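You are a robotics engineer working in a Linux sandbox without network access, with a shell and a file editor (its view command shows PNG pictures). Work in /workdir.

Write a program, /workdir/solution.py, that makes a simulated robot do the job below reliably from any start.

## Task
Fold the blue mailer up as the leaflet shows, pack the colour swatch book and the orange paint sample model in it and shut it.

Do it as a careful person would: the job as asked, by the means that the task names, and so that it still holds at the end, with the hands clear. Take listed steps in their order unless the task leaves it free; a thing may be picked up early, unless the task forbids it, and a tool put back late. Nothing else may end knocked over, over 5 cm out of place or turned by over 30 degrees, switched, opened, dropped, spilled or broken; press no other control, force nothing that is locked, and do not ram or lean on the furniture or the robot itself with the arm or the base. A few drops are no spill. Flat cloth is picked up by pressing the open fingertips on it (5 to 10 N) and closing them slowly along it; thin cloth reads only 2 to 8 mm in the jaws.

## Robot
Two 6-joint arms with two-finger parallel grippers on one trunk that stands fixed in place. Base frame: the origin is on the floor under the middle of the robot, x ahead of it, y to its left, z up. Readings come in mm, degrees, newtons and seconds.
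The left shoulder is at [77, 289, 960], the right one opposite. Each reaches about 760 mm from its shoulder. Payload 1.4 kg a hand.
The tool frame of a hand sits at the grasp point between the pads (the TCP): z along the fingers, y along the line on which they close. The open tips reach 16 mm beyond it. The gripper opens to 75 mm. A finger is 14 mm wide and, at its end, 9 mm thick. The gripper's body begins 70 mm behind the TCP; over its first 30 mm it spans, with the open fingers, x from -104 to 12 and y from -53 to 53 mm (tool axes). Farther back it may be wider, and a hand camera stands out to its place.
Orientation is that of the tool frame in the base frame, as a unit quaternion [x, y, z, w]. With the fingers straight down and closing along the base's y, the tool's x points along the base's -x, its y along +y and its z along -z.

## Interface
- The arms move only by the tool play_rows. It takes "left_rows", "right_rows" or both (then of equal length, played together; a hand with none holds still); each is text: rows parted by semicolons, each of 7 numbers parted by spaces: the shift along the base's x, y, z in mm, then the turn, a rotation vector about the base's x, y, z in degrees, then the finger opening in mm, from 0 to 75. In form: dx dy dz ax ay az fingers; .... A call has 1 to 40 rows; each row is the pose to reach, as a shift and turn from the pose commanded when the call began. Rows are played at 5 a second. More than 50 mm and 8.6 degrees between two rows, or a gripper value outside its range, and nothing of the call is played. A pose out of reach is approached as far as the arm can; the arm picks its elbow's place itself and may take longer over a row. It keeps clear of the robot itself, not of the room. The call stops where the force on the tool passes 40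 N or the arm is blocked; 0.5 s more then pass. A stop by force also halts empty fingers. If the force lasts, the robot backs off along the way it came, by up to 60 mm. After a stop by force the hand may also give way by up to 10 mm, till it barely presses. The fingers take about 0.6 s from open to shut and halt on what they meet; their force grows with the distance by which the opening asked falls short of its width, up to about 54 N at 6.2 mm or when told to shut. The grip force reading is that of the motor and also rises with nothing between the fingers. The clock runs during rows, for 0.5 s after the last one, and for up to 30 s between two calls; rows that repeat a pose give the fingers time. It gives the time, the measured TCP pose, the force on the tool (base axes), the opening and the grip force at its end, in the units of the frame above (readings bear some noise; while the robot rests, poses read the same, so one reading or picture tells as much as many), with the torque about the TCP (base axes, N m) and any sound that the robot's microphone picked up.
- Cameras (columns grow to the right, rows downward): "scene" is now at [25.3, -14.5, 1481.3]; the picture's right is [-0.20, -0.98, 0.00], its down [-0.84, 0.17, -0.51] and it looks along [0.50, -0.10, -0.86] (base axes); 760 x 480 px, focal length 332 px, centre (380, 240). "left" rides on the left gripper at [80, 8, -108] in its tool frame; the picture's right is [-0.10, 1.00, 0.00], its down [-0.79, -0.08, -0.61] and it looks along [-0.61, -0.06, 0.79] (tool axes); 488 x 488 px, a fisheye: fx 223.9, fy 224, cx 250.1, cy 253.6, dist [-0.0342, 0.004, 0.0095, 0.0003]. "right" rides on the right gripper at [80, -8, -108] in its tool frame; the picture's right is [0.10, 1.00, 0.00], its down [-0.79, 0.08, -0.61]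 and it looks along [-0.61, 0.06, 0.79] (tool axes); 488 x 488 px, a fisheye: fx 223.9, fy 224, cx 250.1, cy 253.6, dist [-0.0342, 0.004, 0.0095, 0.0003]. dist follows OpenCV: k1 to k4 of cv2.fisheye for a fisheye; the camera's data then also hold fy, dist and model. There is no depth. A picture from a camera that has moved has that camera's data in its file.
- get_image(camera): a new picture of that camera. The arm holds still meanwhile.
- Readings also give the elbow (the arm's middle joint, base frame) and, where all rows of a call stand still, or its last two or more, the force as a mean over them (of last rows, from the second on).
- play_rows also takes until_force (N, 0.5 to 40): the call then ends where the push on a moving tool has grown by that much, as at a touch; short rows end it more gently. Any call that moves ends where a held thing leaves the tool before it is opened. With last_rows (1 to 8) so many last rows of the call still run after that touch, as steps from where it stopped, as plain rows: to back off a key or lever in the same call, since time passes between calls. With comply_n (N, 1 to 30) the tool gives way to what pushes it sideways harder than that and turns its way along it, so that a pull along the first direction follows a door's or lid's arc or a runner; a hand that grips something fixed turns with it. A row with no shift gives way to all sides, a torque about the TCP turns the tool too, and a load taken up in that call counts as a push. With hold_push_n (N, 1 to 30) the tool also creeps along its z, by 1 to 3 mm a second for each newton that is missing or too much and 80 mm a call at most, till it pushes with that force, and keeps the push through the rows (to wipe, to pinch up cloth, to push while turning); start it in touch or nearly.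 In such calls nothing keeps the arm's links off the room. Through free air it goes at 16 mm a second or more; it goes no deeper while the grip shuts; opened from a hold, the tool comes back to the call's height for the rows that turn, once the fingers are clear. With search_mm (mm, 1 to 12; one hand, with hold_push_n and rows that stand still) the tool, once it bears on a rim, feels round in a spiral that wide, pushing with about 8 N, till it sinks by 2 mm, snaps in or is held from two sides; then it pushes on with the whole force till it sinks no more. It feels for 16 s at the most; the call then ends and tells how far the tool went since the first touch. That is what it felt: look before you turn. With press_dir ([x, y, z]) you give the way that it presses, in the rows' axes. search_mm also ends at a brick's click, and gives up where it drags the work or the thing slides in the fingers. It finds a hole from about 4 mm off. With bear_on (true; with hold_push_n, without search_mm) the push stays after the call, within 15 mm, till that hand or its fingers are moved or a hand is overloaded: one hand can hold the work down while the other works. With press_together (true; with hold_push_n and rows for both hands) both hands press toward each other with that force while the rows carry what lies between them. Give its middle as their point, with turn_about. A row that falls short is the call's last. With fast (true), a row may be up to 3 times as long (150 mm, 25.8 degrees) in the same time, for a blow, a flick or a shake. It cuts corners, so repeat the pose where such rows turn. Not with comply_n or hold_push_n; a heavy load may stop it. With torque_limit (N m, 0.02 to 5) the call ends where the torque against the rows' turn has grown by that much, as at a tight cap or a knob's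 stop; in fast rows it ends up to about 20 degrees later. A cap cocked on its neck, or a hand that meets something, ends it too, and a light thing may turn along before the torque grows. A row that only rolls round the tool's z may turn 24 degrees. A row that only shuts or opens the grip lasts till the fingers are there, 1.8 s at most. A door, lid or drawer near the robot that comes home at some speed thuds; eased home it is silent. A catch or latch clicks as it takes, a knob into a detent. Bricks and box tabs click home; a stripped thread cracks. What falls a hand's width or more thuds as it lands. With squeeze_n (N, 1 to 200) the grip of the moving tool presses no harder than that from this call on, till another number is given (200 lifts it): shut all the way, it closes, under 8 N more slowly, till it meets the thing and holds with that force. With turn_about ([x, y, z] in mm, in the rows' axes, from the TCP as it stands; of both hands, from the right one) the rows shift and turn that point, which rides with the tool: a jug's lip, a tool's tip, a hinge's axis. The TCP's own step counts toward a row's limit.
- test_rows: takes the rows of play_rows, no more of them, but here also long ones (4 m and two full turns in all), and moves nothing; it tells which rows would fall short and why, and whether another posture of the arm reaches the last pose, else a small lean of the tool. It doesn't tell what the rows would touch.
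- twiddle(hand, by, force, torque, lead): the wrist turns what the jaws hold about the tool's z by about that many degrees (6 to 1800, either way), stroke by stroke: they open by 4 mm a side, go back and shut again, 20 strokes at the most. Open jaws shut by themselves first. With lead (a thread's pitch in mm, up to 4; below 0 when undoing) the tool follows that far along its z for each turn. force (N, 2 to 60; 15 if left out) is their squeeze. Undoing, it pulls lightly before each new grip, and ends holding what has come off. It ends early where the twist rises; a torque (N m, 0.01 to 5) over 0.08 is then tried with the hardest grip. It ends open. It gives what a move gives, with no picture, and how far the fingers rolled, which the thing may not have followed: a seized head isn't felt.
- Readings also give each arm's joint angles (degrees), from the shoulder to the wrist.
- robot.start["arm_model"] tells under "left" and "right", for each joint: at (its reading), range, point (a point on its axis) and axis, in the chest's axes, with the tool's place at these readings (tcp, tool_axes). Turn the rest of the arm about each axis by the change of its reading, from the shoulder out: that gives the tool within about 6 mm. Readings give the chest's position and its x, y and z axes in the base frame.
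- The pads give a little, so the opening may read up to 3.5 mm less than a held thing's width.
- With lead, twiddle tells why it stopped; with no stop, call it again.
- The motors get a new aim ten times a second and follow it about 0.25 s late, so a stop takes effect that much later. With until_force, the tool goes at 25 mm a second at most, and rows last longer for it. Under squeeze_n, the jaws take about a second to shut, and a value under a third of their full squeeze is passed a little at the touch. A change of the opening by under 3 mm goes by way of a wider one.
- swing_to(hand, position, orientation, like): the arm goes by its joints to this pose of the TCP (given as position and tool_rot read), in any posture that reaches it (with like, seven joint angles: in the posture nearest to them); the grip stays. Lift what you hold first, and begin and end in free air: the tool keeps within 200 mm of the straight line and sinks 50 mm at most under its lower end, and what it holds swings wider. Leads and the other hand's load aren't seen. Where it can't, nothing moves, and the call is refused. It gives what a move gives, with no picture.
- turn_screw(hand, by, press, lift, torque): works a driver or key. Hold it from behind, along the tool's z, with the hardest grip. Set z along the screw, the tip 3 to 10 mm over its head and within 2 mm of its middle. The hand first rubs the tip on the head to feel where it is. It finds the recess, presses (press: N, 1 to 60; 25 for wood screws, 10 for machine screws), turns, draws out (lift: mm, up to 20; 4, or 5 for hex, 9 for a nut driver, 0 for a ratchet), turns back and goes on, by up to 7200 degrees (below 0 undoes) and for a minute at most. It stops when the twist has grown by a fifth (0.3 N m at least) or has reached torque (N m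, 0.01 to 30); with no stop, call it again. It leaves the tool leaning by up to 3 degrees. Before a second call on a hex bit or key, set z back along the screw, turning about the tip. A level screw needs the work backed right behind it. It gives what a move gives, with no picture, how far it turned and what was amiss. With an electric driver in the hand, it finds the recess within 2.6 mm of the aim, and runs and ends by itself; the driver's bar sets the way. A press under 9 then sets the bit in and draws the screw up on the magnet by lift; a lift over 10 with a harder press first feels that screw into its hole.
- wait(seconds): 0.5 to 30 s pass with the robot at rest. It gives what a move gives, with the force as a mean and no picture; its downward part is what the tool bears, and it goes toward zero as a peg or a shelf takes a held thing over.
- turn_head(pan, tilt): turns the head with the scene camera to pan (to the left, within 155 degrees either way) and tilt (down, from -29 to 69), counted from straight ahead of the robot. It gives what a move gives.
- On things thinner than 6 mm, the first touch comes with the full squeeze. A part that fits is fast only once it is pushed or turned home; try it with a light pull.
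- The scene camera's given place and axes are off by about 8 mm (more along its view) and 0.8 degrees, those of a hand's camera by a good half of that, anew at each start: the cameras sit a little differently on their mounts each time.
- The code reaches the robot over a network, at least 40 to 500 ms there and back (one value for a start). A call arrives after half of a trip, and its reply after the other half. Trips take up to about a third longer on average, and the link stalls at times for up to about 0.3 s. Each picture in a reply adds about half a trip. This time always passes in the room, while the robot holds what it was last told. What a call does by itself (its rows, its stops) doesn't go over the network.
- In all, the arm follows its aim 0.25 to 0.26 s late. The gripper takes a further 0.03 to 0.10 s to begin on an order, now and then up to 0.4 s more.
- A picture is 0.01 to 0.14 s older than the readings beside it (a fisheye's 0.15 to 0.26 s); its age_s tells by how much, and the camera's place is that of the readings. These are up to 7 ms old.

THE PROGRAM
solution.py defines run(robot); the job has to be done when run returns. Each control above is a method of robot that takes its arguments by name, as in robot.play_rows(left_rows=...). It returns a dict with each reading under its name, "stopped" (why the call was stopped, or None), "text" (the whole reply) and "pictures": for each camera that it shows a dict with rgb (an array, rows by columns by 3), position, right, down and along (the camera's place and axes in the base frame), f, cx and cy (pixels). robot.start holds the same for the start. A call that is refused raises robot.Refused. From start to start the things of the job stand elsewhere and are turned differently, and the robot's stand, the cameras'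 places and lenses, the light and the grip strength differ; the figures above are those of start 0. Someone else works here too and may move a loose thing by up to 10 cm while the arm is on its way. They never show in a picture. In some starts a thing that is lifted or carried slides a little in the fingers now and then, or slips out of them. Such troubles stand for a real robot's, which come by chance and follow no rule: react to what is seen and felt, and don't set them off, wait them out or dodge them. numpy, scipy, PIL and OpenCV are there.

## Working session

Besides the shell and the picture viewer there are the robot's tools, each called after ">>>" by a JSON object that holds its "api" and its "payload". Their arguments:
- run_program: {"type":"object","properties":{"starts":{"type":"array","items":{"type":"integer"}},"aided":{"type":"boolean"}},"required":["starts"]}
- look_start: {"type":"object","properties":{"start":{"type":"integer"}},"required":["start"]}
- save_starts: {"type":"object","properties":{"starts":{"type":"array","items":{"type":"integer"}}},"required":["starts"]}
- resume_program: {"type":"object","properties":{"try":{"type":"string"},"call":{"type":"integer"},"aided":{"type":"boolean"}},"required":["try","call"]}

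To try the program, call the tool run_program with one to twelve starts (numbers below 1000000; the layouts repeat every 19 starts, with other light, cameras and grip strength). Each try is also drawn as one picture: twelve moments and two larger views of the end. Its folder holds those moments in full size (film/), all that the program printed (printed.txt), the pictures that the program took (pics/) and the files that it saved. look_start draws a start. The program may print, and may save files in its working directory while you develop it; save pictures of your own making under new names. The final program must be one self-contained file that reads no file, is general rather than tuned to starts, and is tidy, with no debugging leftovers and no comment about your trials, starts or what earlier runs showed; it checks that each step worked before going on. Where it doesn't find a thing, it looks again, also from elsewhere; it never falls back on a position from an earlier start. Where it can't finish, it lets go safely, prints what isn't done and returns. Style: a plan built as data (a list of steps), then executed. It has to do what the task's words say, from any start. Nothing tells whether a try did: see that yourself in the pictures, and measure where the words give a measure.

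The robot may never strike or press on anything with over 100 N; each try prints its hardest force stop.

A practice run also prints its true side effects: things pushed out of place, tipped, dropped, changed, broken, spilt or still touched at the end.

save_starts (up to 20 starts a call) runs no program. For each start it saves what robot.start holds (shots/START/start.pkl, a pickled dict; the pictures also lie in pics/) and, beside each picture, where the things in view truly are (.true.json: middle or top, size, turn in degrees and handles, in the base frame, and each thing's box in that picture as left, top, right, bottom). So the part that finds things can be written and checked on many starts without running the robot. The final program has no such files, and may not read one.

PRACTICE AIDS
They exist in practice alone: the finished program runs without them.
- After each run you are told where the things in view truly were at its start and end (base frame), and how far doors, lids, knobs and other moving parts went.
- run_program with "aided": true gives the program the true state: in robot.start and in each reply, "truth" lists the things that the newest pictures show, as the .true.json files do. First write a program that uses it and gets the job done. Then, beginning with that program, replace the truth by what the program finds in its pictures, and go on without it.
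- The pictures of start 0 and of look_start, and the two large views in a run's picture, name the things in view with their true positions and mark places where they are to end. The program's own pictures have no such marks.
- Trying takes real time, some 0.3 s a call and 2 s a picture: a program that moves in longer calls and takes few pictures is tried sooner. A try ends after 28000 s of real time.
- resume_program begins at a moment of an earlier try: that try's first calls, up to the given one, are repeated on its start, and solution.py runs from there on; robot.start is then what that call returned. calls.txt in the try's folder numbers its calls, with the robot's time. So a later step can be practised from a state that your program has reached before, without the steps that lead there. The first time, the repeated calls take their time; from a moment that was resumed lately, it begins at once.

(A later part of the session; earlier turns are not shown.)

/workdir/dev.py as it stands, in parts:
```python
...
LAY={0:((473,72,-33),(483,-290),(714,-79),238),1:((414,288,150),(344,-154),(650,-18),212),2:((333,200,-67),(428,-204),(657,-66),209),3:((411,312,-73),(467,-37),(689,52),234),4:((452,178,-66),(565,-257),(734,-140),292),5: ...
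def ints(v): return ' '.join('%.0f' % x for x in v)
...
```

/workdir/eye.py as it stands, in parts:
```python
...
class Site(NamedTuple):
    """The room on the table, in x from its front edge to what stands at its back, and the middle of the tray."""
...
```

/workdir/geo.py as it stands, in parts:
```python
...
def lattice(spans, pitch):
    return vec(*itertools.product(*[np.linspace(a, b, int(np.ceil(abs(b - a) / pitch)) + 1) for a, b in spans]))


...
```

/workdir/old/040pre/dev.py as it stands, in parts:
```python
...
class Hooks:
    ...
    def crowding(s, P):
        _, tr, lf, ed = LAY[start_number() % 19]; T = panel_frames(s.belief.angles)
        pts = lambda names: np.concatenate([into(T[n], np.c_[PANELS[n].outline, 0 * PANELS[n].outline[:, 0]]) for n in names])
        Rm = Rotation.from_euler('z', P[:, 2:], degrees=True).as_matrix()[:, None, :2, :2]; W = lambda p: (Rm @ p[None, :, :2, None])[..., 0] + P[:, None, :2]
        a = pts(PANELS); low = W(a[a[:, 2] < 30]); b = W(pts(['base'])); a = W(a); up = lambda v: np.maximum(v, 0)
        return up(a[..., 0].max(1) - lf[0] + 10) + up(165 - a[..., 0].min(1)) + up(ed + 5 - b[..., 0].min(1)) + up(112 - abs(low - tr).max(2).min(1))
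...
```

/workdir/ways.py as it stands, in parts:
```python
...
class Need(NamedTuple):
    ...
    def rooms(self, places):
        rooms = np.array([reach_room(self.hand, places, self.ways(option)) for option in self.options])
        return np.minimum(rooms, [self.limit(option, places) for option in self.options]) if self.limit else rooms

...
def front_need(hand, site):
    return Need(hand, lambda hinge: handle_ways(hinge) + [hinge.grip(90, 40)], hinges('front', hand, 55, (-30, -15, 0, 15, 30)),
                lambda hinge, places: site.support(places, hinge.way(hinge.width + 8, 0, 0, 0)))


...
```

```bash
cd /workdir && mkdir -p old/040 && cp geo.py eye.py act.py ways.py job.py plan.py dev.py old/040/ && cat > tb <<'E'
#!/bin/bash
# tb RUN : troubles of a run
for r in /workdir/runs/$1_start${2:-*}; do echo "# $(basename $r | sed 's/.*start//'): $(grep -E '^[a-z ]+: |GAVE|FAILED|STOP' $r/log.txt | cut -c1-100 | sed 's/ camera does not find the mailer where it should be/ LOST/; s/the //g' | uniq -c | sed 's/^ *//; s/^1 //' | tr '\n' ';')"; done
E
chmod +x tb; ./tb 040; for s in 95 96 97 98 101 103 106 108 109 110 111 112; do grep -E "== survey" runs/040_start$s/log.txt | cut -c1-120; done; ./lg 040 97,106 | grep -vE "^[0-9]+ (touch|squeezed)" | cut -c1-130 | head -90
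```

```text
# 101: 
# 103: swatch book: left arm fell short in row 17 (row 17: arm would meet robot's body; short b;paint sample: a pose is out of right arm's reach;paint sample: mailer is not to be found;paint sample: model is not in left hand;paint sample: left LOST;paint sample: mailer is not to be found;GAVE UP paint sample;
# 106: front wall: a pose is out of right arm's reach;4 front wall: a pose is out of left arm's reach;GAVE UP front wall;
# 108: back wall: left arm fell short in row 21 (row 21: arm would meet robot's body; short by ;right back ear: left hand missed lid panel;4 right back ear: mailer is not to be found;GAVE UP right back ear;
# 109: right back ear: left LOST;5 paint sample: left arm fell short in row 5 (row 5: arm would meet robot's body; short by;GAVE UP paint sample;
# 110: 5 back wall upright: right LOST;GAVE UP back wall upright;
# 111: 5 swatch book: right camera does not find book;GAVE UP swatch book;
# 112: front wall: front panel stays flat;
# 95: 5 swatch book: a pose is out of right arm's reach;GAVE UP swatch book;
# 96: 56 STOP stopped in row 3 (left hand): arm was blocked (hand on something outsid;front wall: stopped in row 3 (left hand): arm was blocked (hand on something outside); comma;5 back wall upright: right LOST;GAVE UP back wall upright;
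# 97: front wall: a pose is out of left arm's reach;4 front wall: left arm has no way there;GAVE UP front wall;
# 98: swatch book: book is not in right hand;
16 == survey err[11 1 y-0] |  at 473 72 -33 site 242 706 481 -285
15 == survey err[-5 -5 y-0] |  at 414 288 150 site 190 618 342 -160
16 == survey err[-0 7 y-0] |  at 333 200 -67 site 202 622 436 -212
15 == survey err[-3 -4 y-0] |  at 411 312 -73 site 238 686 470 -39
16 == survey err[1 5 y0] |  at 481 114 -77 site 342 742 436 -222
16 == survey err[-6 3 y1] |  at 421 259 -178 site 182 646 310 -144
16 == survey err[1 -2 y-0] |  at 512 85 43 site 290 742 439 -199
15 == survey err[-4 -7 y1] |  at 310 294 -123 site 202 670 455 -148
15 == survey err[3 1 y-1] |  at 427 276 -70 site 294 714 474 -96
16 == survey err[-1 5 y1] |  at 366 271 -47 site 186 602 302 -0
16 == survey err[5 -2 y-1] |  at 379 108 -80 site 294 698 584 -178
16 == survey err[-2 -4 y0] |  at 429 126 138 site 186 642 389 -275
# 040_start97
11 look right 1.00 [34 2 -5]
15 -- survey err[1 7 y1] | 
16 == survey err[0 7 y0] | at 333 200 -67 site 202 622 436 -212
24 shoved l[-2 148 1] F[-3 0 8] op60 err[112 24 y55] | 
28 found err[-4 5 y0] | at 301 137 -92 site 202 622 436 -212
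35 shoved l[-4 145 0] F[-4 0 8] op60 err[104 36 y43] | 
39 found err[-6 6 y0] | at 324 100 -107 site 202 622 436 -212
46 shoved l[-1 147 1] F[0 -5 9] op59 err[91 36 y38] | 
50 found err[-5 7 y0] | at 332 106 -108 site 202 622 436 -212
57 shoved l[-2 148 0] F[-3 2 9] op60 err[85 31 y36] | 
61 found err[-5 7 y-1] | at 335 99 -110 site 202 622 436 -212
68 shoved l[-2 146 0] F[-3 3 9] op60 err[82 33 y38] | 
72 found err[-6 7 y-1] | at 336 100 -110 site 202 622 436 -212
79 shoved l[-2 147 0] F[-3 3 9] op60 err[84 35 y38] | 
83 found err[-6 8 y-1] | at 338 100 -110 site 202 622 436 -212
95 lift 8.2 l[-55 -74 23] F[-1 -6 19] op58 err[-4 0 y1] | F=47
107 lift 7.2 l[-57 -77 23] F[-1 -5 20] op51 err[-3 -3 y0] | F=66
TROUBLE ['fold_front:349', 'take:282', 'scoop:248']
front wall: a pose is out of the left arm's reach
110 BEFORE err[-3 3 y0] | F=30
116 AFTER err[-5 4 y0] | F=30 at 337 98 -111 site 202 622 436 -212
124 shoved l[-1 147 1] F[-2 4 9] op60 err[73 31 y38] | 
128 found err[-5 4 y0] | at 337 98 -111 site 202 622 436 -212
135 shoved l[-2 146 1] F[-2 3 9] op60 err[74 30 y38] | 
139 found err[-5 5 y0] | at 338 98 -111 site 202 622 436 -212
146 shoved l[-1 148 2] F[-1 1 8] op60 err[72 31 y39] | 
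150 found err[-5 5 y0] | at 338 98 -111 site 202 622 436 -212
157 shoved l[-2 149 1] F[-1 3 9] op60 err[70 32 y39] | 
161 found err[-5 5 y0] | at 338 98 -111 site 202 622 436 -212
168 shoved l[-1 146 1] F[-2 3 9] op60 err[72 30 y38] | 
172 found err[-6 4 y0] | at 338 99 -111 site 202 622 436 -212
179 shoved l[0 148 1] F[-2 3 8] op60 err[70 30 y38] | 
183 found err[-6 4 y0] | at 338 99 -111 site 202 622 436 -212
TROUBLE ['fold_front:349', 'take:282', 'scoop:248']
front wall: the left arm has no way there
183 BEFORE err[-6 4 y0] | F=30
186 AFTER err[-6 4 y0] | F=30 at 338 99 -111 site 202 622 436 -212
194 shoved l[-1 147 2] F[-2 3 8] op60 err[71 31 y39] | 
198 found err[-5 4 y0] | at 338 99 -111 site 202 622 436 -212
205 shoved l[0 146 1] F[-2 3 8] op60 err[73 31 y39] | 
209 found err[-5 4 y0] | at 338 99 -111 site 202 622 436 -212
216 shoved l[-2 148 2] F[-2 3 8] op60 err[73 30 y39] | 
220 found err[-5 4 y0] | at 338 99 -111 site 202 622 436 -212
227 shoved l[-2 147 1] F[-2 3 8] op60 err[72 32 y39] | 
231 found err[-5 4 y0] | at 338 99 -111 site 202 622 436 -212
238 shoved l[-2 147 1] F[-2 3 8] op60 err[73 32 y39] | 
242 found err[-5 4 y0] | at 338 99 -111 site 202 622 436 -212
249 shoved l[-2 147 1] F[-2 3 9] op60 err[75 32 y39] | 
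253 found err[-5 4 y0] | at 338 99 -111 site 202 622 436 -212
TROUBLE ['fold_front:349', 'take:282', 'scoop:248']
front wall: the left arm has no way there
253 BEFORE err[-5 4 y0] | F=30
256 AFTER err[-5 4 y0] | F=30 at 338 99 -111 site 202 622 436 -212
264 shoved l[-3 148 2] F[-2 4 8] op60 err[70 32 y39] | 
268 found err[-5 5 y0] | at 338 99 -111 site 202 622 436 -212
275 shoved l[-1 148 1] F[-1 3 8] op60 err[68 32 y39] | 
279 found err[-6 4 y0] | at 338 100 -111 site 202 622 436 -212
286 shoved l[-2 147 1] F[-2 3 9] op60 err[72 31 y39] | 
290 found err[-6 4 y0] | at 338 100 -111 site 202 622 436 -212
297 shoved l[0 148 1] F[-2 3 8] op60 err[70 31 y37] | 
301 found err[-5 4 y-1] | at 338 100 -112 site 202 622 436 -212
308 shoved l[-1 147 1] F[-2 3 8] op60 err[70 32 y38] | 
312 found err[-5 5 y-1] | at 339 100 -112 site 202 622 436 -212
319 shoved l[-2 146 1] F[-2 2 9] op60 err[73 32 y38] | 
323 found err[-5 5 y-1] | at 339 100 -112 site 202 622 436 -212
TROUBLE ['fold_front:349', 'take:282', 'scoop:248']
front wall: the left arm has no way there
323 BEFORE err[-5 5 y-1] | F=30
326 AFTER err[-5 5 y-1] | F=30 at 339 100 -112 site 202 622 436 -212
334 shoved l[-1 147 1] F[-2 3 8] op60 err[72 31 y38] | 
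338 found err[-5 5 y0] | at 339 100 -112 site 202 622 436 -212
345 shoved l[-1 147 1] F[-2 4 8] op60 err[72 32 y38] | 
349 found err[-5 5 y0] | at 339 100 -112 site 202 622 436 -212
356 shoved l[0 147 1] F[-2 4 8] op60 err[70 31 y38] | 
360 found err[-5 5 y0] | at 339 100 -112 site 202 622 436 -212
367 shoved l[-1 148 1] F[-1 2 9] op60 err[69 32 y39] | 
371 found err[-6 5 y0] | at 339 101 -112 site 202 622 436 -212
378 shoved l[2 149 1] F[4 -4 10] op60 err[58 23 y30] | 
382 found err[-5 5 y0] | at 343 101 -112 site 202 622 436 -212
389 shoved l[1 148 1] F[3 -5 10] op60 err[63 22 y30] | 
393 found err[-5 5 y0] | at 343 101 -112 site 202 622 436 -212
TROUBLE ['fold_front:349', 'take:282', 'scoop:248']
front wall: the left arm has no way there
393 == front wall err[-5 5 y0] | 
GAVE UP front wall
396 END err[-5 5 y0] | F=30 col[220 216 11 y52 t0] ora[281 171 12 y57 t0]
t 765.9 {'take:284 lift_edge:222': 4}
marks survey:1 front wall:17 end:394
# 040_start106
```

```bash
cd /workdir && for s in 95 96 98 101 106 108 109 110 111 112; do echo "# $s $(grep '== survey' runs/040_start$s/log.txt | sed 's/.*at //; s/site.*//')"; grep -E "shoved|found" runs/040_start$s/log.txt | head -12 | sed -E 's/site.*//; s/found.*at/->/; s/op[0-9]+//; s/shoved//; s/\|//' | awk '{$1="";printf "%s%s",$0,(NR%2?"":"\n")}'; done; python3 - <<'E'
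from dev import *
for s in (2,3,11,13,14,15,16,17,18):
    p,tr,lf,ed=LAY[s]; site=Site(ed,lf[0]-20,vec(*tr)); out=f'{s} {p}:'
    for dy in (0,15,30):
        P=vec(*p)+lattice([(-150,150),(-255,255),(-dy,dy)],15); P=P[site.crowding({},P)<=max(5,site.crowding({},vec(*p)[None])[0])]
        r=np.max([front_need(h,site).rooms(P).max(0) for h in HANDS],0); k=(np.minimum(r,8)-.01*abs(P-p).sum(1)).argmax(); out+=f' ±{dy}: {r[k]:.0f} [{ints(P[k]-p)}]'
    print(out)
E
```

```text
# 95 473 72 -33 
# 96 414 288 150 
# 98 411 312 -73 
 l[0 -0 0] F[1 -1 8] err[-2 11 y-48] -> 411 312 -72
 l[-0 -1 0] F[1 1 8] err[-3 -3 y-47] -> 412 312 -71
 l[-1 -1 1] F[0 -3 9] err[1 18 y-48] -> 412 313 -71
 l[-0 1 1] F[2 0 8] err[-4 2 y-48] -> 412 313 -70
 l[-1 0 0] F[1 -2 8] err[1 20 y-48] -> 412 313 -70
 l[-1 -1 1] F[1 -2 8] err[0 18 y-48] -> 412 314 -70
# 101 481 114 -77 
 l[1 -1 2] F[-5 -4 8] err[7 13 y-36] -> 488 116 -76
 l[-1 -2 2] F[-2 -3 8] err[11 17 y-37] -> 490 117 -76
 l[-1 -1 1] F[-4 -5 8] err[11 20 y-37] -> 491 118 -76
 l[-1 -0 2] F[-4 -5 9] err[10 19 y-37] -> 491 118 -76
 l[-1 -1 1] F[-4 -5 8] err[12 18 y-37] -> 492 118 -76
 l[-0 -1 1] F[-4 -5 9] err[11 19 y-37] -> 492 119 -76
# 106 512 85 43 
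 l[-0 150 7] F[-5 -1 13] err[85 5 y35] -> 559 78 20
 l[-1 150 7] F[-8 -2 14] err[83 21 y33] -> 564 77 16
 l[-2 151 4] F[-6 -2 11] err[74 16 y28] -> 557 83 14
 l[-3 152 4] F[-7 -1 11] err[72 16 y28] -> 559 81 11
 l[-2 149 5] F[-6 -1 12] err[68 16 y27] -> 563 80 10
 l[-2 150 5] F[-7 -1 12] err[69 16 y28] -> 565 79 9
# 108 310 294 -123 
 l[-0 148 4] F[-3 -2 10] err[42 -6 y15] -> 336 281 -127
 l[0 149 3] F[-4 -2 10] err[42 -5 y15] -> 343 267 -131
 l[-0 149 3] F[-4 -1 9] err[43 -4 y15] -> 348 253 -134
 back ear: the mailer is not to be found back ear: the mailer is not to be found
 back ear: the mailer is not to be found back ear: the mailer is not to be found
# 109 427 276 -70 
 l[-0 2 3] F[-1 -2 10] err[2 15 y-37] -> 431 277 -69
 l[-2 -2 1] F[1 -2 8] err[11 19 y-49] -> 433 280 -69
 l[-0 2 1] F[1 1 8] err[-3 -5 y-48] -> 433 280 -68
 l[-1 -2 1] F[-0 -2 8] err[13 20 y-49] -> 434 281 -68
 l[-1 -1 1] F[-1 -2 8] err[10 21 y-48] -> 435 283 -68
 l[-2 -0 2] F[-0 -2 9] err[6 18 y-38] -> 436 283 -68
# 110 366 271 -47 
 l[-2 148 4] F[4 1 8] err[-73 -4 y-30] -> 335 300 -28
 l[-1 149 3] F[4 -0 8] err[-70 16 y-26] -> 330 309 -25
 l[-2 149 3] F[4 -0 8] err[-70 15 y-26] -> 326 317 -23
 l[-2 150 3] F[4 -1 7] err[-46 0 y-16] -> 337 338 -20
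 l[-3 149 2] F[-0 0 9] err[-26 7 y-7] -> 343 338 -20
 l[-3 149 1] F[0 -0 10] err[-25 8 y-7] -> 343 338 -20
# 111 379 108 -80 
 l[-0 3 2] F[-4 -3 10] err[-10 -24 y-36] -> 411 112 -78
 l[-2 -1 2] F[-5 -4 10] err[-5 -30 y-37] -> 421 122 -77
 l[-2 -0 2] F[-5 -3 10] err[-3 -28 y-39] -> 421 122 -77
 l[-1 0 2] F[-5 -3 10] err[-4 -29 y-39] -> 421 122 -77
 l[-1 0 2] F[-5 -3 11] err[-3 -29 y-39] -> 421 122 -77
 l[-2 -1 3] F[-4 -3 10] err[1 5 y-37] -> 441 127 -75
# 112 429 126 138 
 r[-1 152 3] F[4 1 9] err[-27 -7 y-8] -> 431 123 140
2 (333, 200, -67): ±0: -15 [15 -75 0] ±15: -15 [15 -75 0] ±30: 3 [75 0 30]
3 (411, 312, -73): ±0: -7 [0 0 0] ±15: -7 [0 0 0] ±30: 6 [15 0 30]
11 (512, 85, 43): ±0: 13 [-120 0 0] ±15: 10 [-75 -15 -15] ±30: 10 [-75 -15 -15]
13 (310, 294, -123): ±0: 2 [75 0 0] ±15: 8 [60 0 -15] ±30: 8 [60 0 -15]
14 (427, 276, -70): ±0: -1 [0 0 0] ±15: 2 [15 0 15] ±30: 11 [30 0 30]
15 (366, 271, -47): ±0: -16 [0 0 0] ±15: 2 [30 0 15] ±30: 12 [15 0 30]
16 (379, 108, -80): ±0: -9 [15 15 0] ±15: -9 [15 15 0] ±30: 1 [15 0 -30]
17 (429, 126, 138): ±0: 10 [-15 0 0] ±15: 10 [-15 0 0] ±30: 10 [-15 0 0]
18 (461, 132, -63): ±0: -1 [0 0 0] ±15: 10 [15 0 15] ±30: 10 [0 0 30]
```

```bash
cd /workdir && set -f; ./lg 040 109 '== back wall upright' | cut -c1-135 | head -62; ./lg 040 108 '== front wall' | grep -v "held" | cut -c1-135 | sed -n '2,8p;28,48p'
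```

```text
# 040_start109
154 == back wall upright err[1 11 y-1] | 
159 look left 0.75 [7 1 4] F~87/75 rfe~1/-11
171 ear held l[-58 27 32] F[-1 0 -1] op0 err[5 5 y0] | lbe=146
176 look left 0.72 [-1 -1 -4] F~87/75 rfe~1/-11
176 -- left back ear err[3 14 y-1] | B=76 lbe=86
177 look scene 0.75 [0] F~88/75 rfe~1/-11
177 == left back ear err[3 9 y-1] | 
185 look right 0.68 [4 -8 4] F~88/75 rfe~1/-11
186 pinch r[57 -51 28] F[3 -1 0] op3 err[8 8 y-1] | F=86 rfe=-4
202 ear held l[-58 -23 29] F[0 1 0] op0 err[6 7 y-1] | lfe=146
206 -- left front ear err[6 9 y-1] | lfe=86
207 == left front ear err[5 8 y0] | 
223 side up l[-91 -12 100] F[-2 1 -1] op0 err[1 8 y0] | lfe=90 lbe=90 lo=90 lt=8 li=4 ro=3
225 -- left outer wall err[3 8 y0] | lfe=86 lbe=86 lo=39 lt=4 li=1
226 == left outer wall err[5 7 y-1] | 
235 pinch r[54 84 146] F[1 -2 0] op2 err[4 9 y-1] | rfe=-8
238 upright l[-213 -21 28] F[1 0 0] op0 err[3 7 y-1] | B=91
251 look left 0.67 [-3 12 1] lo~91/48
251 roll 90 l[-77 -2 65] F[0 0 0] op65 err[3 5 y-1] | B=80 lid=11 lo=48 lt=17 li=4 lw=8
257 roll 160 l[-79 -12 22] F[0 0 0] op22 err[2 5 y0] | 
258 closed l[-85 -29 10] F[0 0 2] op2 err[2 3 y0] | lfe=91 lo=36
260 stroke l[-87 -16 26] F[-2 -10 29] op2 z5 t5 | lid=16 lw=-2
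263 stroke l[-88 -18 21] F[-2 -7 21] op3 err[0 4 y-1] z2 t2 | F=90 B=85 lid=6 lbe=81
266 stroke l[-87 -20 18] F[-3 -4 18] op2 err[0 4 y-1] | F=93 B=74 lid=17 lbe=74 lo=25 lw=4
269 look left 0.72 [2 5 1] lid~3/16 lo~86/25 lt~87/17 li~93/4
269 -- left inner wall err[6 4 y-1] | F=87 lfe=86
270 look scene 0.76 [0] B~86/75 lid~3/16 lo~85/25 lt~87/17 li~93/4
270 == left inner wall err[5 6 y0] | 
TROUBLE ['fold_ear:413', 'settle:175', 'pinch:270']
right back ear: the left camera does not find the mailer where it should be
279 BEFORE err[6 10 y-5] | F=87 B=82 lid=6 lfe=86 lbe=74 lo=25 lt=17 li=4 lw=4 rfe=-8
283 look scene 0.85 [0] lo~89/25 lt~87/17 li~93/4
283 AFTER err[8 8 y-1] | F=87 B=82 lid=6 lfe=86 lbe=74 lo=25 lt=17 li=4 lw=4 rfe=-8 at 353 227 -76 site 294 714 474 -96
284 look scene 0.84 [0] lo~90/25 lt~87/17 li~93/4
286 look left 0.57 [-3 -4 2] lo~90/25 lt~87/17 li~93/4
287 pinch l[-35 60 150] F[0 0 2] op2 err[4 6 y0] | 
291 look right 0.74 [5 3 -1] lo~89/25 lt~86/17 li~93/4
303 ear held r[55 30 35] F[2 -1 0] op0 err[8 2 y-3] | rbe=150
308 look right 0.74 [-2 -3 0] lo~90/25 lt~86/17 li~92/4
308 -- right back ear err[9 3 y-2] | rbe=89
309 look scene 0.80 [0] lo~92/25 lt~85/17 li~92/4
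309 == right back ear err[11 4 y-1] | 
313 look right 0.80 [2 3 0] lo~94/25 lt~85/17 li~92/4
325 ear held r[59 -21 34] F[1 -1 1] op0 err[12 2 y-1] | F=78 rfe=138
329 look right 0.76 [-4 -3 0] lo~94/25 lt~84/17 li~92/4
329 -- right front ear err[10 2 y-1] | rfe=81
330 look scene 0.79 [0] lo~92/25 lt~84/17 li~91/4
330 == right front ear err[11 4 y0] | 
333 look right 0.72 [0 -2 2] lo~91/25 lt~83/17 li~91/4
346 side up r[91 -14 101] F[2 -2 -1] op0 err[11 0 y-1] z1 t1 | B=79 lid=10 rfe=90 ro=90 rt=5 ri=4
348 look right 0.72 [1 4 0] lo~91/25 lt~83/17 li~91/4
348 -- right outer wall err[10 0 y-1] | rfe=81 ro=41 rt=1 ri=1
349 look scene 0.81 [0] lo~90/25 lt~83/17 li~90/4
349 == right outer wall err[10 6 y-1] | 
355 look right 0.70 [2 -9 1] F~67/77 lo~90/26 lt~83/17 li~91/4
355 upright r[218 -18 32] F[-1 -1 1] op0 err[12 5 y-1] | B=86 lid=7
368 look right 0.67 [-6 -6 -1] lo~91/26 lt~82/17 li~91/4
368 roll 90 r[67 -16 66] F[1 -1 3] op64 err[9 2 y-1] | rfe=88 ro=86 rt=80 ri=19
374 roll 160 r[77 -9 30] F[-2 1 4] op22 err[9 2 y-1] | ro=89 rt=69 ri=93
375 closed r[84 -13 17] F[-3 2 11] op8 err[9 2 y-1] | rt=63 ri=117
377 stroke r[86 -21 8] F[-1 1 15] op9 err[10 1 y-1] | 
103 == front wall err[-6 6 y1] | 
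TROUBLE ['fold_back:364', 'settle:175', 'pinch:269']
back wall: the left arm fell short in row 21 (row 21: the arm would meet the robot's body; short by 2.0 mm and 5.0 degrees)
109 BEFORE err[0 -5 y0] | F=80 lfe=-12 rfe=-12
116 look scene 0.96 [0] lfe~1/-12 rfe~1/-12
116 AFTER err[-7 -5 y0] | F=80 lfe=-12 rfe=-12 at 375 216 -100 site 202 670 455 -148
117 look scene 0.95 [0] lfe~1/-12 rfe~1/-12
187 look right 0.83 [4 0 0] lfe~1/-9 rfe~1/-12
188 pinch r[56 -58 26] F[2 -1 0] op2 err[-10 -1 y2] | rfe=-8
192 look left 0.81 [0 1 1] lfe~1/-9
208 -- left front ear err[-8 0 y2] | lfe=85
209 == left front ear err[-11 1 y1] | 
225 side up l[-88 -14 99] F[-1 0 0] op0 err[-11 2 y1] | lfe=90 lbe=90 lo=90 lt=7 li=5
227 -- left outer wall err[-10 0 y2] | lfe=85 lbe=87 lo=41 lt=1 li=1
228 == left outer wall err[-11 0 y1] | 
237 pinch r[54 85 151] F[1 -3 1] op2 err[-15 1 y1] | 
240 upright l[-207 -16 34] F[0 0 0] op0 err[-12 -1 y2] | B=88
253 roll 90 l[-77 -11 65] F[0 -1 2] op65 err[-11 -1 y1] | lfe=88 lo=83 lt=91 li=10
261 roll 160 l[-78 -10 22] F[0 1 4] op22 err[-9 1 y1] | lo=89 li=76
262 closed l[-85 -12 21] F[-1 -5 14] op9 err[-9 1 y1] z1 t1 | lid=5 lbe=90 lt=76 li=104
263 SOUND heard: click
264 stroke l[-88 -27 10] F[-2 0 16] op11 err[-9 1 y0] | F=84 fl=-4 lt=86 li=94
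267 -- left inner wall err[-10 -4 y2] | B=86 fl=0
268 == left inner wall err[-11 -1 y2] | 
280 pinch l[-35 69 147] F[0 -1 0] op0 err[74 -38 y22] z52 t88 | B=88 lid=1
TROUBLE ['fold_ear:413', 'settle:175', 'pinch:274']
right back ear: the left hand missed the lid panel
280 BEFORE err[74 -38 y22] z52 t88 | F=84 B=88 lfe=89 lbe=89 lo=90 lt=85 li=94 rfe=-9
```

```bash
cd /workdir && export OMP_NUM_THREADS=1 OPENBLAS_NUM_THREADS=1 && cat sh.py; set -f; ./lg 040 96 '== front wall' | cut -c1-135 | head -12;  ./lg 040 95,111 '== right inner' | cut -c1-135 | grep -A4 "== right inner"; ./lg 040 103 '== right inner' | cut -c1-150 | head -24
```

```text
"""sh.py RUN:n,n ... : pictures with the fit"""
from ev import *
ims=[]
for arg in sys.argv[1:]:
    run,ns=arg.split(':'); run=run.replace('/','_start')
    for l in load(run):
        if str(l['n']) in ns.split(','):
            if os.environ.get('T'): b=belief(l); v=mkview(l,b); b=b.fitted(v,b.mean)
            elif 'post' in l: b=prior(l); v=mkview(l,b); b.mean=l['post']; b.share=l['share']
            else: b=prior(l); b.doubt(b.PLACE,vec(2,2,1)); b.doubt(np.arange(4,21),np.where(abs(b.mean[4:21])>10,3,1)); v=mkview(l,b); b=b.seen(v)
            im=draw(l,b,v); cv2.putText(im,f"{run[9:]} {l['n']} {step_of(run,l['n'])} {b.share:.2f}",(4,16),0,.5,(255,255,0),1); ims.append(im)
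mont(ims,3)
# 040_start96
89 == front wall err[-7 -1 y0] | 
96 look left 0.99 [-2 0 -1] lfe~0/-13 rfe~0/-13
97 pinch l[-56 -56 27] F[-1 0 0] op2 err[-3 7 y0] | lfe=-3
99 look right 0.93 [-2 1 2] rfe~0/-13
108 press l[-26 -19 1] F[0 -1 13] op0 err[-3 9 y1] z1 t1 | F=76 B=11 lid=8 lfe=-9
117 back held r[47 19 162] F[2 1 0] op0 err[-3 9 y1] | B=102
120 look right 0.93 [5 -2 -1] lfe~0/-9 rfe~0/-13
120 -- back wall err[-1 10 y0] | B=53 lid=1
123 look scene 0.87 [0] lfe~0/-9 rfe~0/-13
123 == back wall err[-6 5 y0] | 
126 look right 0.98 [-2 0 0] rfe~0/-13
324 == right inner wall err[9 8 y-1] | 
335 item 0.59 [-122. -114. 76.] err[10 7 y-1] | 
TROUBLE ['pack:529', 'pick:492', 'travel:211']
swatch book: a pose is out of the right arm's reach
335 BEFORE err[10 7 y-1] | F=87 B=87 lfe=89 lbe=90 lo=90 lt=81 li=98 rfe=89 rbe=89 ro=90 rt=81 ri=98
--
363 == right inner wall err[4 -6 y-1] | 
TROUBLE ['pack:529', 'pick:497']
swatch book: the right camera does not find the book
374 BEFORE err[4 -7 y0] | F=86 B=87 lid=1 lfe=89 lbe=89 lo=90 lt=84 li=95 rfe=89 rbe=89 ro=90 rt=84 ri=96
380 AFTER err[4 -7 y0] | F=86 B=87 lfe=89 lbe=89 lo=90 lt=84 li=95 rfe=89 rbe=89 ro=90 rt=84 ri=96 at 404 157 -74 site 294 698 584 -178
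# 040_start103
324 == right inner wall err[0 3 y1] | 
335 item 0.86 [ 4. -6. 0.] err[2 3 y1] | 
339 down l[152 -200 7] F[-2 -1 6] op65 err[2 3 y1] | 
341 picked l[148 -200 90] F[3 0 -1] op35 err[2 3 y1] | 
347 SET l[-1 -4 7] F[-3 -3 1] op35 err[0 2 y0] | F=84 B=88 lfe=89 lbe=89 lo=90 lt=86 li=94 rfe=89 rbe=89 ro=90 rt=80 ri=100 col[-1 -5 14 y0 t6] ora[21
TROUBLE ['pack:537', 'park:241', 'travel:235']
swatch book: the left arm fell short in row 17 (row 17: the arm would meet the robot's body; short by 8.0 mm and 3.0 degrees)
349 BEFORE | F=83 B=88 lfe=89 lbe=89 lo=90 lt=86 li=94 rfe=89 rbe=89 ro=90 rt=80 ri=100
354 AFTER err[2 4 y1] | F=83 B=88 lfe=89 lbe=89 lo=90 lt=86 li=94 rfe=89 rbe=89 ro=90 rt=80 ri=100 at 459 90 -72 site 182 646 310 -144
357 == swatch book err[2 3 y1] | col[-2 -5 10 y0 t0] ora[211 -208 12 y84 t0]
363 pinch l[-55 47 148] F[0 0 0] op2 err[3 5 y1] | 
371 item 0.65 [-2. -2. 4.] err[3 3 y1] | 
375 down r[158 -241 2] F[1 -1 4] op70 err[3 3 y1] | 
377 picked r[158 -242 91] F[0 0 -4] op43 err[3 3 y1] | 
379 look right 0.72 [8 -41 0]
TROUBLE ['pack:532', 'go:170', 'command:39']
paint sample: a pose is out of the right arm's reach
379 BEFORE err[4 14 y1] | F=83 B=88 lfe=89 lbe=89 lo=90 lt=86 li=94 rfe=89 rbe=89 ro=90 rt=80 ri=100
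381 SOUND heard: click
paint sample: the mailer is not to be found
395 BEFORE err[5 18 y1] | F=83 B=88 lfe=89 lbe=89 lo=90 lt=86 li=94 rfe=89 rbe=89 ro=90 rt=80 ri=99
408 AFTER err[1 4 y1] | F=83 B=88 lfe=89 lbe=89 lo=90 lt=86 li=94 rfe=89 rbe=89 ro=90 rt=80 ri=99 at 503 101 -62 site 182 646 310 -144
409 look scene 0.66 [0]
```

```bash
cd /workdir; wc -l geo.py eye.py act.py ways.py job.py plan.py dev.py; cat geo.py
```

```text
   332 geo.py
   413 eye.py
   256 act.py
   332 ways.py
   663 job.py
    67 plan.py
   131 dev.py
  2194 total
import copy
import itertools
from contextlib import suppress
from typing import NamedTuple

import cv2
import numpy as np
from scipy import ndimage
from scipy.optimize import least_squares
from scipy.sparse import coo_matrix
from scipy.sparse.csgraph import dijkstra
from scipy.spatial.transform import Rotation

# ---------------------------------------------------------------- geometry (mm, degrees, newtons)

X, Y, Z = np.eye(3)
RAD = np.pi / 180


def vec(*values):
    return np.array(values, float)


def cos(degrees):
    return np.cos(degrees * RAD)


def sin(degrees):
    return np.sin(degrees * RAD)


def unit(v):
    return v / (np.linalg.norm(v, axis=-1, keepdims=True) + 1e-12)


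def wrap(degrees):
    return (degrees + 180) % 360 - 180


def spin(rotation_vector):
    """The matrix of a rotation vector given in degrees."""
    return Rotation.from_rotvec(np.asarray(rotation_vector) * RAD).as_matrix()


def rotvec(matrix):
    return Rotation.from_matrix(matrix).as_rotvec() / RAD


def frame(axes, origin):
    matrix = np.eye(4)
    matrix[:3, :3], matrix[:3, 3] = axes, origin
    return matrix


def into(matrix, points):
    """Points of a frame, in the coordinates of its parent."""
    return np.asarray(points, float) @ matrix[:3, :3].T + matrix[:3, 3]


def out_of(matrix, points):
    return (points - matrix[:3, 3]) @ matrix[:3, :3]


def steps(start, end, *sizes):
    """Even steps from start (left out) to end."""
    return np.linspace(start, end, int(np.max(abs(end - start) / vec(*sizes))) + 2)[1:]


def inside(points, polygon):
    a, b = polygon, np.roll(polygon, -1, 0)
    x, y = points[:, :1], points[:, 1:2]
    cut = a[:, 0] + (y - a[:, 1]) * (b[:, 0] - a[:, 0]) / (b[:, 1] - a[:, 1] + 1e-12)
    return (((a[:, 1] > y) != (b[:, 1] > y)) & (x < cut)).sum(1) % 2 == 1


def polygon_distance(points, polygon):
    """Distance of points in space from a polygon that lies in the plane z = 0."""
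    edge, offset = np.roll(polygon, -1, 0) - polygon, points[:, None, :2] - polygon
    share = np.clip((offset * edge).sum(-1) / (edge * edge).sum(-1), 0, 1)
    beside = np.linalg.norm(offset - share[..., None] * edge, axis=-1).min(1)
    return np.hypot(np.where(inside(points, polygon), 0, beside), points[:, 2])


# ---------------------------------------------------------------- the arms
# A hand's pose is the point between its fingertips and its tool axes.

LEFT, RIGHT = HANDS = 'left', 'right'
SIGN = {LEFT: 1, RIGHT: -1}
OTHER = {LEFT: RIGHT, RIGHT: LEFT}
TIP = 16
DOWN = np.diag([-1., 1, -1])
WRIST = vec(-44, 0, -182.3)
UPPER_ARM, FOREARM, WRIST_LINK, ELBOW_BEND = 264, 252.24, 74, 13.77
JOINT_RANGE = vec([-148, 173], [-88, 118], [2, 175], [-88, 88], [2, 178], [-118, 118])
JOINT_STIFFNESS = vec(80, 80, 80, 10, 10, 10) * 1000 * RAD ** 2  # N mm per square degree
STAND_FRONT, STAND_TOP = 155, 880


def arm_root(hand):
    return vec(60, 300 * SIGN[hand], 960)


def arm_links(hand, q):
    """Shoulder, elbow, forearm's end and wrist of an arm with the joint angles q."""
    heading = -SIGN[hand] * q[..., 0]
    out = np.stack([cos(heading), sin(heading), 0 * heading], -1)
    points = [arm_root(hand) + 20 * out]
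    for length, pitch in ((UPPER_ARM, q[..., 1]), (FOREARM, q[..., 1] + q[..., 2] - ELBOW_BEND),
                          (WRIST_LINK, q[..., 1:4].sum(-1))):
        points.append(points[-1] + length * (sin(pitch)[..., None] * out + cos(pitch)[..., None] * Z))
    return points


def hand_pose(hand, q):
    s = SIGN[hand]
    axes = Rotation.from_euler('ZYX', [-s * q[0], q[1:4].sum() - 180, s * (q[4] - 90)], degrees=True).as_matrix()
    axes = axes @ spin(Z * s * q[5]) @ DOWN
    return arm_links(hand, q)[-1] - axes @ WRIST, axes


def solve_joints(hand, tip, axes):
    """Joint angles for poses, and the room (about in degrees) that they leave to the arm's limits."""
    s, wrist = SIGN[hand], tip + axes @ WRIST
    reach = wrist - arm_root(hand)
    heading = np.arctan2(reach[..., 1], reach[..., 0])
    c, n, m = np.cos(heading)[..., None], np.sin(heading)[..., None], axes @ DOWN
    ahead, across = c * m[..., 0, :] + n * m[..., 1, :], c * m[..., 1, :] - n * m[..., 0, :]
    pitch = np.arctan2(ahead[..., 2], m[..., 2, 2]) + np.pi
    r = np.hypot(reach[..., 0], reach[..., 1]) - 20 - WRIST_LINK * np.sin(pitch)
    z = reach[..., 2] - WRIST_LINK * np.cos(pitch)
    stretch = (r * r + z * z - UPPER_ARM ** 2 - FOREARM ** 2) / (2 * UPPER_ARM * FOREARM)
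    bend = np.arccos(np.clip(stretch, -1, 1))
    shoulder = np.arctan2(r, z) - np.arctan2(FOREARM * np.sin(bend), UPPER_ARM + FOREARM * np.cos(bend))
    elbow = bend + ELBOW_BEND * RAD
    q = np.stack([-s * heading, shoulder, elbow, pitch - shoulder - elbow,
                  np.pi / 2 - s * np.arcsin(np.clip(across[..., 2], -1, 1)),
                  s * np.arctan2(across[..., 0], across[..., 1])], -1) / RAD
    room = np.minimum(q - JOINT_RANGE[:, 0], JOINT_RANGE[:, 1] - q).min(-1)
    room = np.minimum(room, .7 * (q[..., 2] - 32) - 200 * np.maximum(stretch - 1, 0))
    for point, radius in ((wrist, 58), (arm_links(hand, q)[2], 58),
                          (tip + axes @ vec(80, 0, -136), 40), (tip + axes @ vec(-90, 0, -101), 55)):
        gap = np.hypot(np.maximum(point[..., 0] - STAND_FRONT, 0), np.maximum(point[..., 2] - STAND_TOP, 0))
        room = np.minimum(room, (gap - radius) / 2.5)
    return q, room


def jacobian(hand, q, offset):
    """Shift of a point of the tool, and its turn, for a degree of each joint."""
    tip, axes = hand_pose(hand, q)
    moved = [hand_pose(hand, q + step) for step in .01 * np.eye(6)]
    return 100 * np.array([np.r_[t + a @ offset - tip - axes @ offset, rotvec(a @ axes.T)] for t, a in moved]).T


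def lattice(spans, pitch):
    return vec(*itertools.product(*[np.linspace(a, b, int(np.ceil(abs(b - a) / pitch)) + 1) for a, b in spans]))


def finger_points(gap, pitch=4):
    """Points of both fingers, in the tool's axes from between the tips."""
    slices = []
    for side, back in itertools.product((1, -1), np.arange(0, 86, pitch)):
        thickness = np.interp(back, [0, 27, 58, 86], [2.5, 7.3, 20, 16])
        width = np.interp(back, [0, 56, 86], [6.6, 45, 60])
        slices.append(lattice([(-width, 6.9), (side * gap / 2, side * (gap / 2 + thickness)), (-back, -back)], pitch))
    return np.concatenate(slices)


HAND_PARTS = [lattice(part, 28) for part in (  # the gripper's body, the wrist and the camera
    [(-104, 12), (-53, 53), (-86, -116)], [(-80, -8), (-36, 36), (-116, -220)], [(12, 104), (-22, 22), (-110, -150)])]
HAND_BODY = np.concatenate(HAND_PARTS)


def arm_parts(hand, q, gap):
    """The parts of an arm from the fingers up, each as points whose hull holds it."""
    (tip, axes), links, ball = hand_pose(hand, q), arm_links(hand, q), 60 * unit(lattice([(-1, 1)] * 3, 1))
    fingers = finger_points(gap, 12)
    parts = [fingers[side * fingers[:, 1] >= 0] for side in (1, -1)] + HAND_PARTS
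    return [part @ axes.T + tip for part in parts] + [np.r_[a + ball, b + ball] for a, b in zip(links, links[1:])]


def tool_axes(along, closing):
    along = unit(along)
    closing = unit(closing - along * (along @ closing))
    return np.c_[np.cross(closing, along), closing, along]


def leaning(toward, tilt, closing=None):
    """Fingers down, the hand leaning toward an azimuth; closing is the azimuth of its y axis when upright."""
    closing = toward if closing is None else closing
    return spin(tilt * vec(-sin(toward), cos(toward), 0)) @ spin(Z * (closing - 90)) @ DOWN


class Way(NamedTuple):
    """A pose of a hand, as a rule in the mailer's frame."""
    at: np.ndarray
    axes: np.ndarray
    gap: float = 0    # the opening of the fingers
    press: float = 0  # the force with which it bears down
    pad: int = 0      # 0: `at` lies between the fingertips; +1 or -1: at the tip on that side of the tool's y

    def but(self, shift=(0, 0, 0), back=0, **changes):
        return self._replace(at=self.at + shift - back * self.axes[:, 2], **changes)

    @property
    def tip(self):
        return self.at - self.axes[:, 1] * self.pad * self.gap / 2

    def on(self, side):
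        """The pose, worked out for the mailer's left side, for either side."""
        flip = vec(SIGN[side], 1, 1)
        return self._replace(at=self.at * flip, axes=self.axes * flip[:, None] * vec(1, SIGN[side], 1),
                             pad=self.pad * SIGN[side])


# ---------------------------------------------------------------- the mailer
# Its frame lies in the middle of the base: x to the right, y toward the lid, z up from the card's middle plane.

TABLE, CARD = 740, 2.5


def place_frame(place, height=TABLE + CARD / 2):
    """The frame of a thing on the table; a place is its x, y and yaw."""
    return frame(spin(Z * place[2]), vec(*place[:2], height))


def at_places(places, points):
    """For each place of the mailer, these points of its frame in the base frame."""
    turns = Rotation.from_euler('z', places[:, 2:], degrees=True).as_matrix()
    return points @ turns.transpose(0, 2, 1) + np.c_[places[:, :2], np.full(len(places), TABLE)][:, None]


class Panel(NamedTuple):
    parent: str
    crease: np.ndarray   # a point of the crease, in the flat blank
    outward: np.ndarray  # the direction from the crease into the panel
    outline: np.ndarray

    @property
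    def corners(self):
        return np.pad(self.outline, ((0, 0), (0, 1)))


def mailer_panels():
    def both(*half):
        return np.r_[vec(*half), vec(*half)[::-1] * (-1, 1)]

    panels = {
        'base': Panel('', 0 * X, 0 * X, both((88.3, -51.5), (88.3, 51.5))),
        'front': Panel('base', -51.5 * Y, -Y, both((.1, -102), (7, -105), (10, -112.3), (85, -112.3), (85, -51.5))),
        'back': Panel('base', 51.5 * Y, Y, both((85, 51.5), (85, 112.4))),
        'lid': Panel('back', 112.4 * Y, Y, both((77, 112.4), (77, 212))),
        'flap': Panel('lid', 212 * Y, Y, both((72, 212), (72, 252), (67, 264), (55, 269)))}
    ear = vec((85, 54), (127, 54), (131, 58), (131, 96), (105, 109), (85, 112))
    for side in HANDS:
        for name, parent, crease, outline in (
                ('front ear', 'front', 85, ear * (1, -1)),
                ('back ear', 'back', 85, ear),
                ('outer', 'base', 88.3, vec((88.3, -52), (149.4, -52), (149.4, 52), (88.3, 52))),
                ('top', side + ' outer', 149.4, vec((149.4, -49), (156.3, -48.5), (156.3, 48.5), (149.4, 49))),
                ('inner', side + ' top', 156.3, vec((156.3, -48.5), (213.5, -45.5), (213.5, -11), (216.5, -9),
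                                                    (216.5, 9), (213.5, 11), (213.5, 45.5), (156.3, 48.5))),
                ('wing', 'lid', 77, vec((77, 113.5), (85, 114.5), (97, 120), (113, 135), (128, 160), (128, 189),
                                        (77, 208)))):
            s = -SIGN[side]
            panels[f'{side} {name}'] = Panel(parent, s * crease * X, s * X, outline * (s, 1))
    return panels


PANELS = mailer_panels()
CREASES = list(PANELS)[1:]


def panel_frames(angles):
    """For each panel, the frame that takes the flat blank to where that panel stands."""
    frames = {'base': np.eye(4)}
    for name in CREASES:
        panel = PANELS[name]
        axes = spin(np.cross(panel.outward, Z) * angles.get(name, 0))
        frames[name] = frames[panel.parent] @ frame(axes, panel.crease - axes @ panel.crease)
    return frames


def card_distance(points, frames):
    return np.min([polygon_distance(out_of(matrix, points), PANELS[name].outline) for name, matrix in frames.items()], 0)


def touching(frames, name, point, axes):
    """The pose in which shut fingers just touch the outer face of a panel, their tip at a point of the blank."""
    matrix = frames[name]
    tip = into(matrix, vec(*point, 0))
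    fingers = out_of(matrix, SHUT_FINGERS @ axes.T + tip)
    depth = fingers[inside(fingers, PANELS[name].outline), 2].max(initial=2)
    return Way(tip - matrix[:3, 2] * (depth + CARD / 2), axes)


SHUT_FINGERS = finger_points(0)


class Hinge:
    """Poses of a hand that points at a crease, with its fingers closing across the card."""

    def __init__(self, name, along, slant=0, flip=1, angles=None):
        panel = PANELS[name]
        parent = panel_frames(angles or {})[panel.parent] if panel.parent != 'base' else np.eye(4)
        line = np.abs(np.cross(panel.outward, Z))
        self.name, self.along, self.slant, self.flip, self.angles = name, along, slant, flip, angles or {}
        self.origin = into(parent, panel.crease + along * line)
        self.out, self.up, self.line = (parent[:3, :3] @ v for v in (panel.outward, Z, line))
        self.width = np.sort((panel.outline - panel.crease[:2]) @ panel.outward[:2])[-4 if 'inner' in name else -1]
        self.corner = 6.7 * abs(sin(slant))  # how far the corner of a slanted fingertip leads its middle

    def __eq__(self, other):
        return all(getattr(self, key) == getattr(other, key) for key in ('name', 'along', 'slant', 'flip'))

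    def at(self, angles):
        """The same hold, with the creases at other angles."""
        return Hinge(self.name, self.along, self.slant, self.flip, angles)

    def depth(self, radius):
        """How far fingers that pinch at this radius have to draw back to be free of the panel."""
        if self.name == 'lid':  # the fingers come in over the flap's corner or over a wing
            return ((72 if abs(self.slant) < 50 else 120) + 10 - abs(self.along)) / sin(abs(self.slant))
        return (self.width - radius) / cos(self.slant)

    def way(self, out, up, angle, gap, press=0, pad=0):
        """pad +1 places the finger on the side of the panel's inner face, -1 the other one."""
        radial, normal = cos(angle) * self.out + sin(angle) * self.up, cos(angle) * self.up - sin(angle) * self.out
        axes = tool_axes(-cos(self.slant) * radial - sin(self.slant) * self.line, self.flip * normal)
        return Way(self.origin + out * self.out + up * self.up, axes, gap, press, self.flip * pad)

    def grip(self, angle, radius, gap=0, press=0):
        return self.way(radius * cos(angle), radius * sin(angle), angle, gap, press)
```

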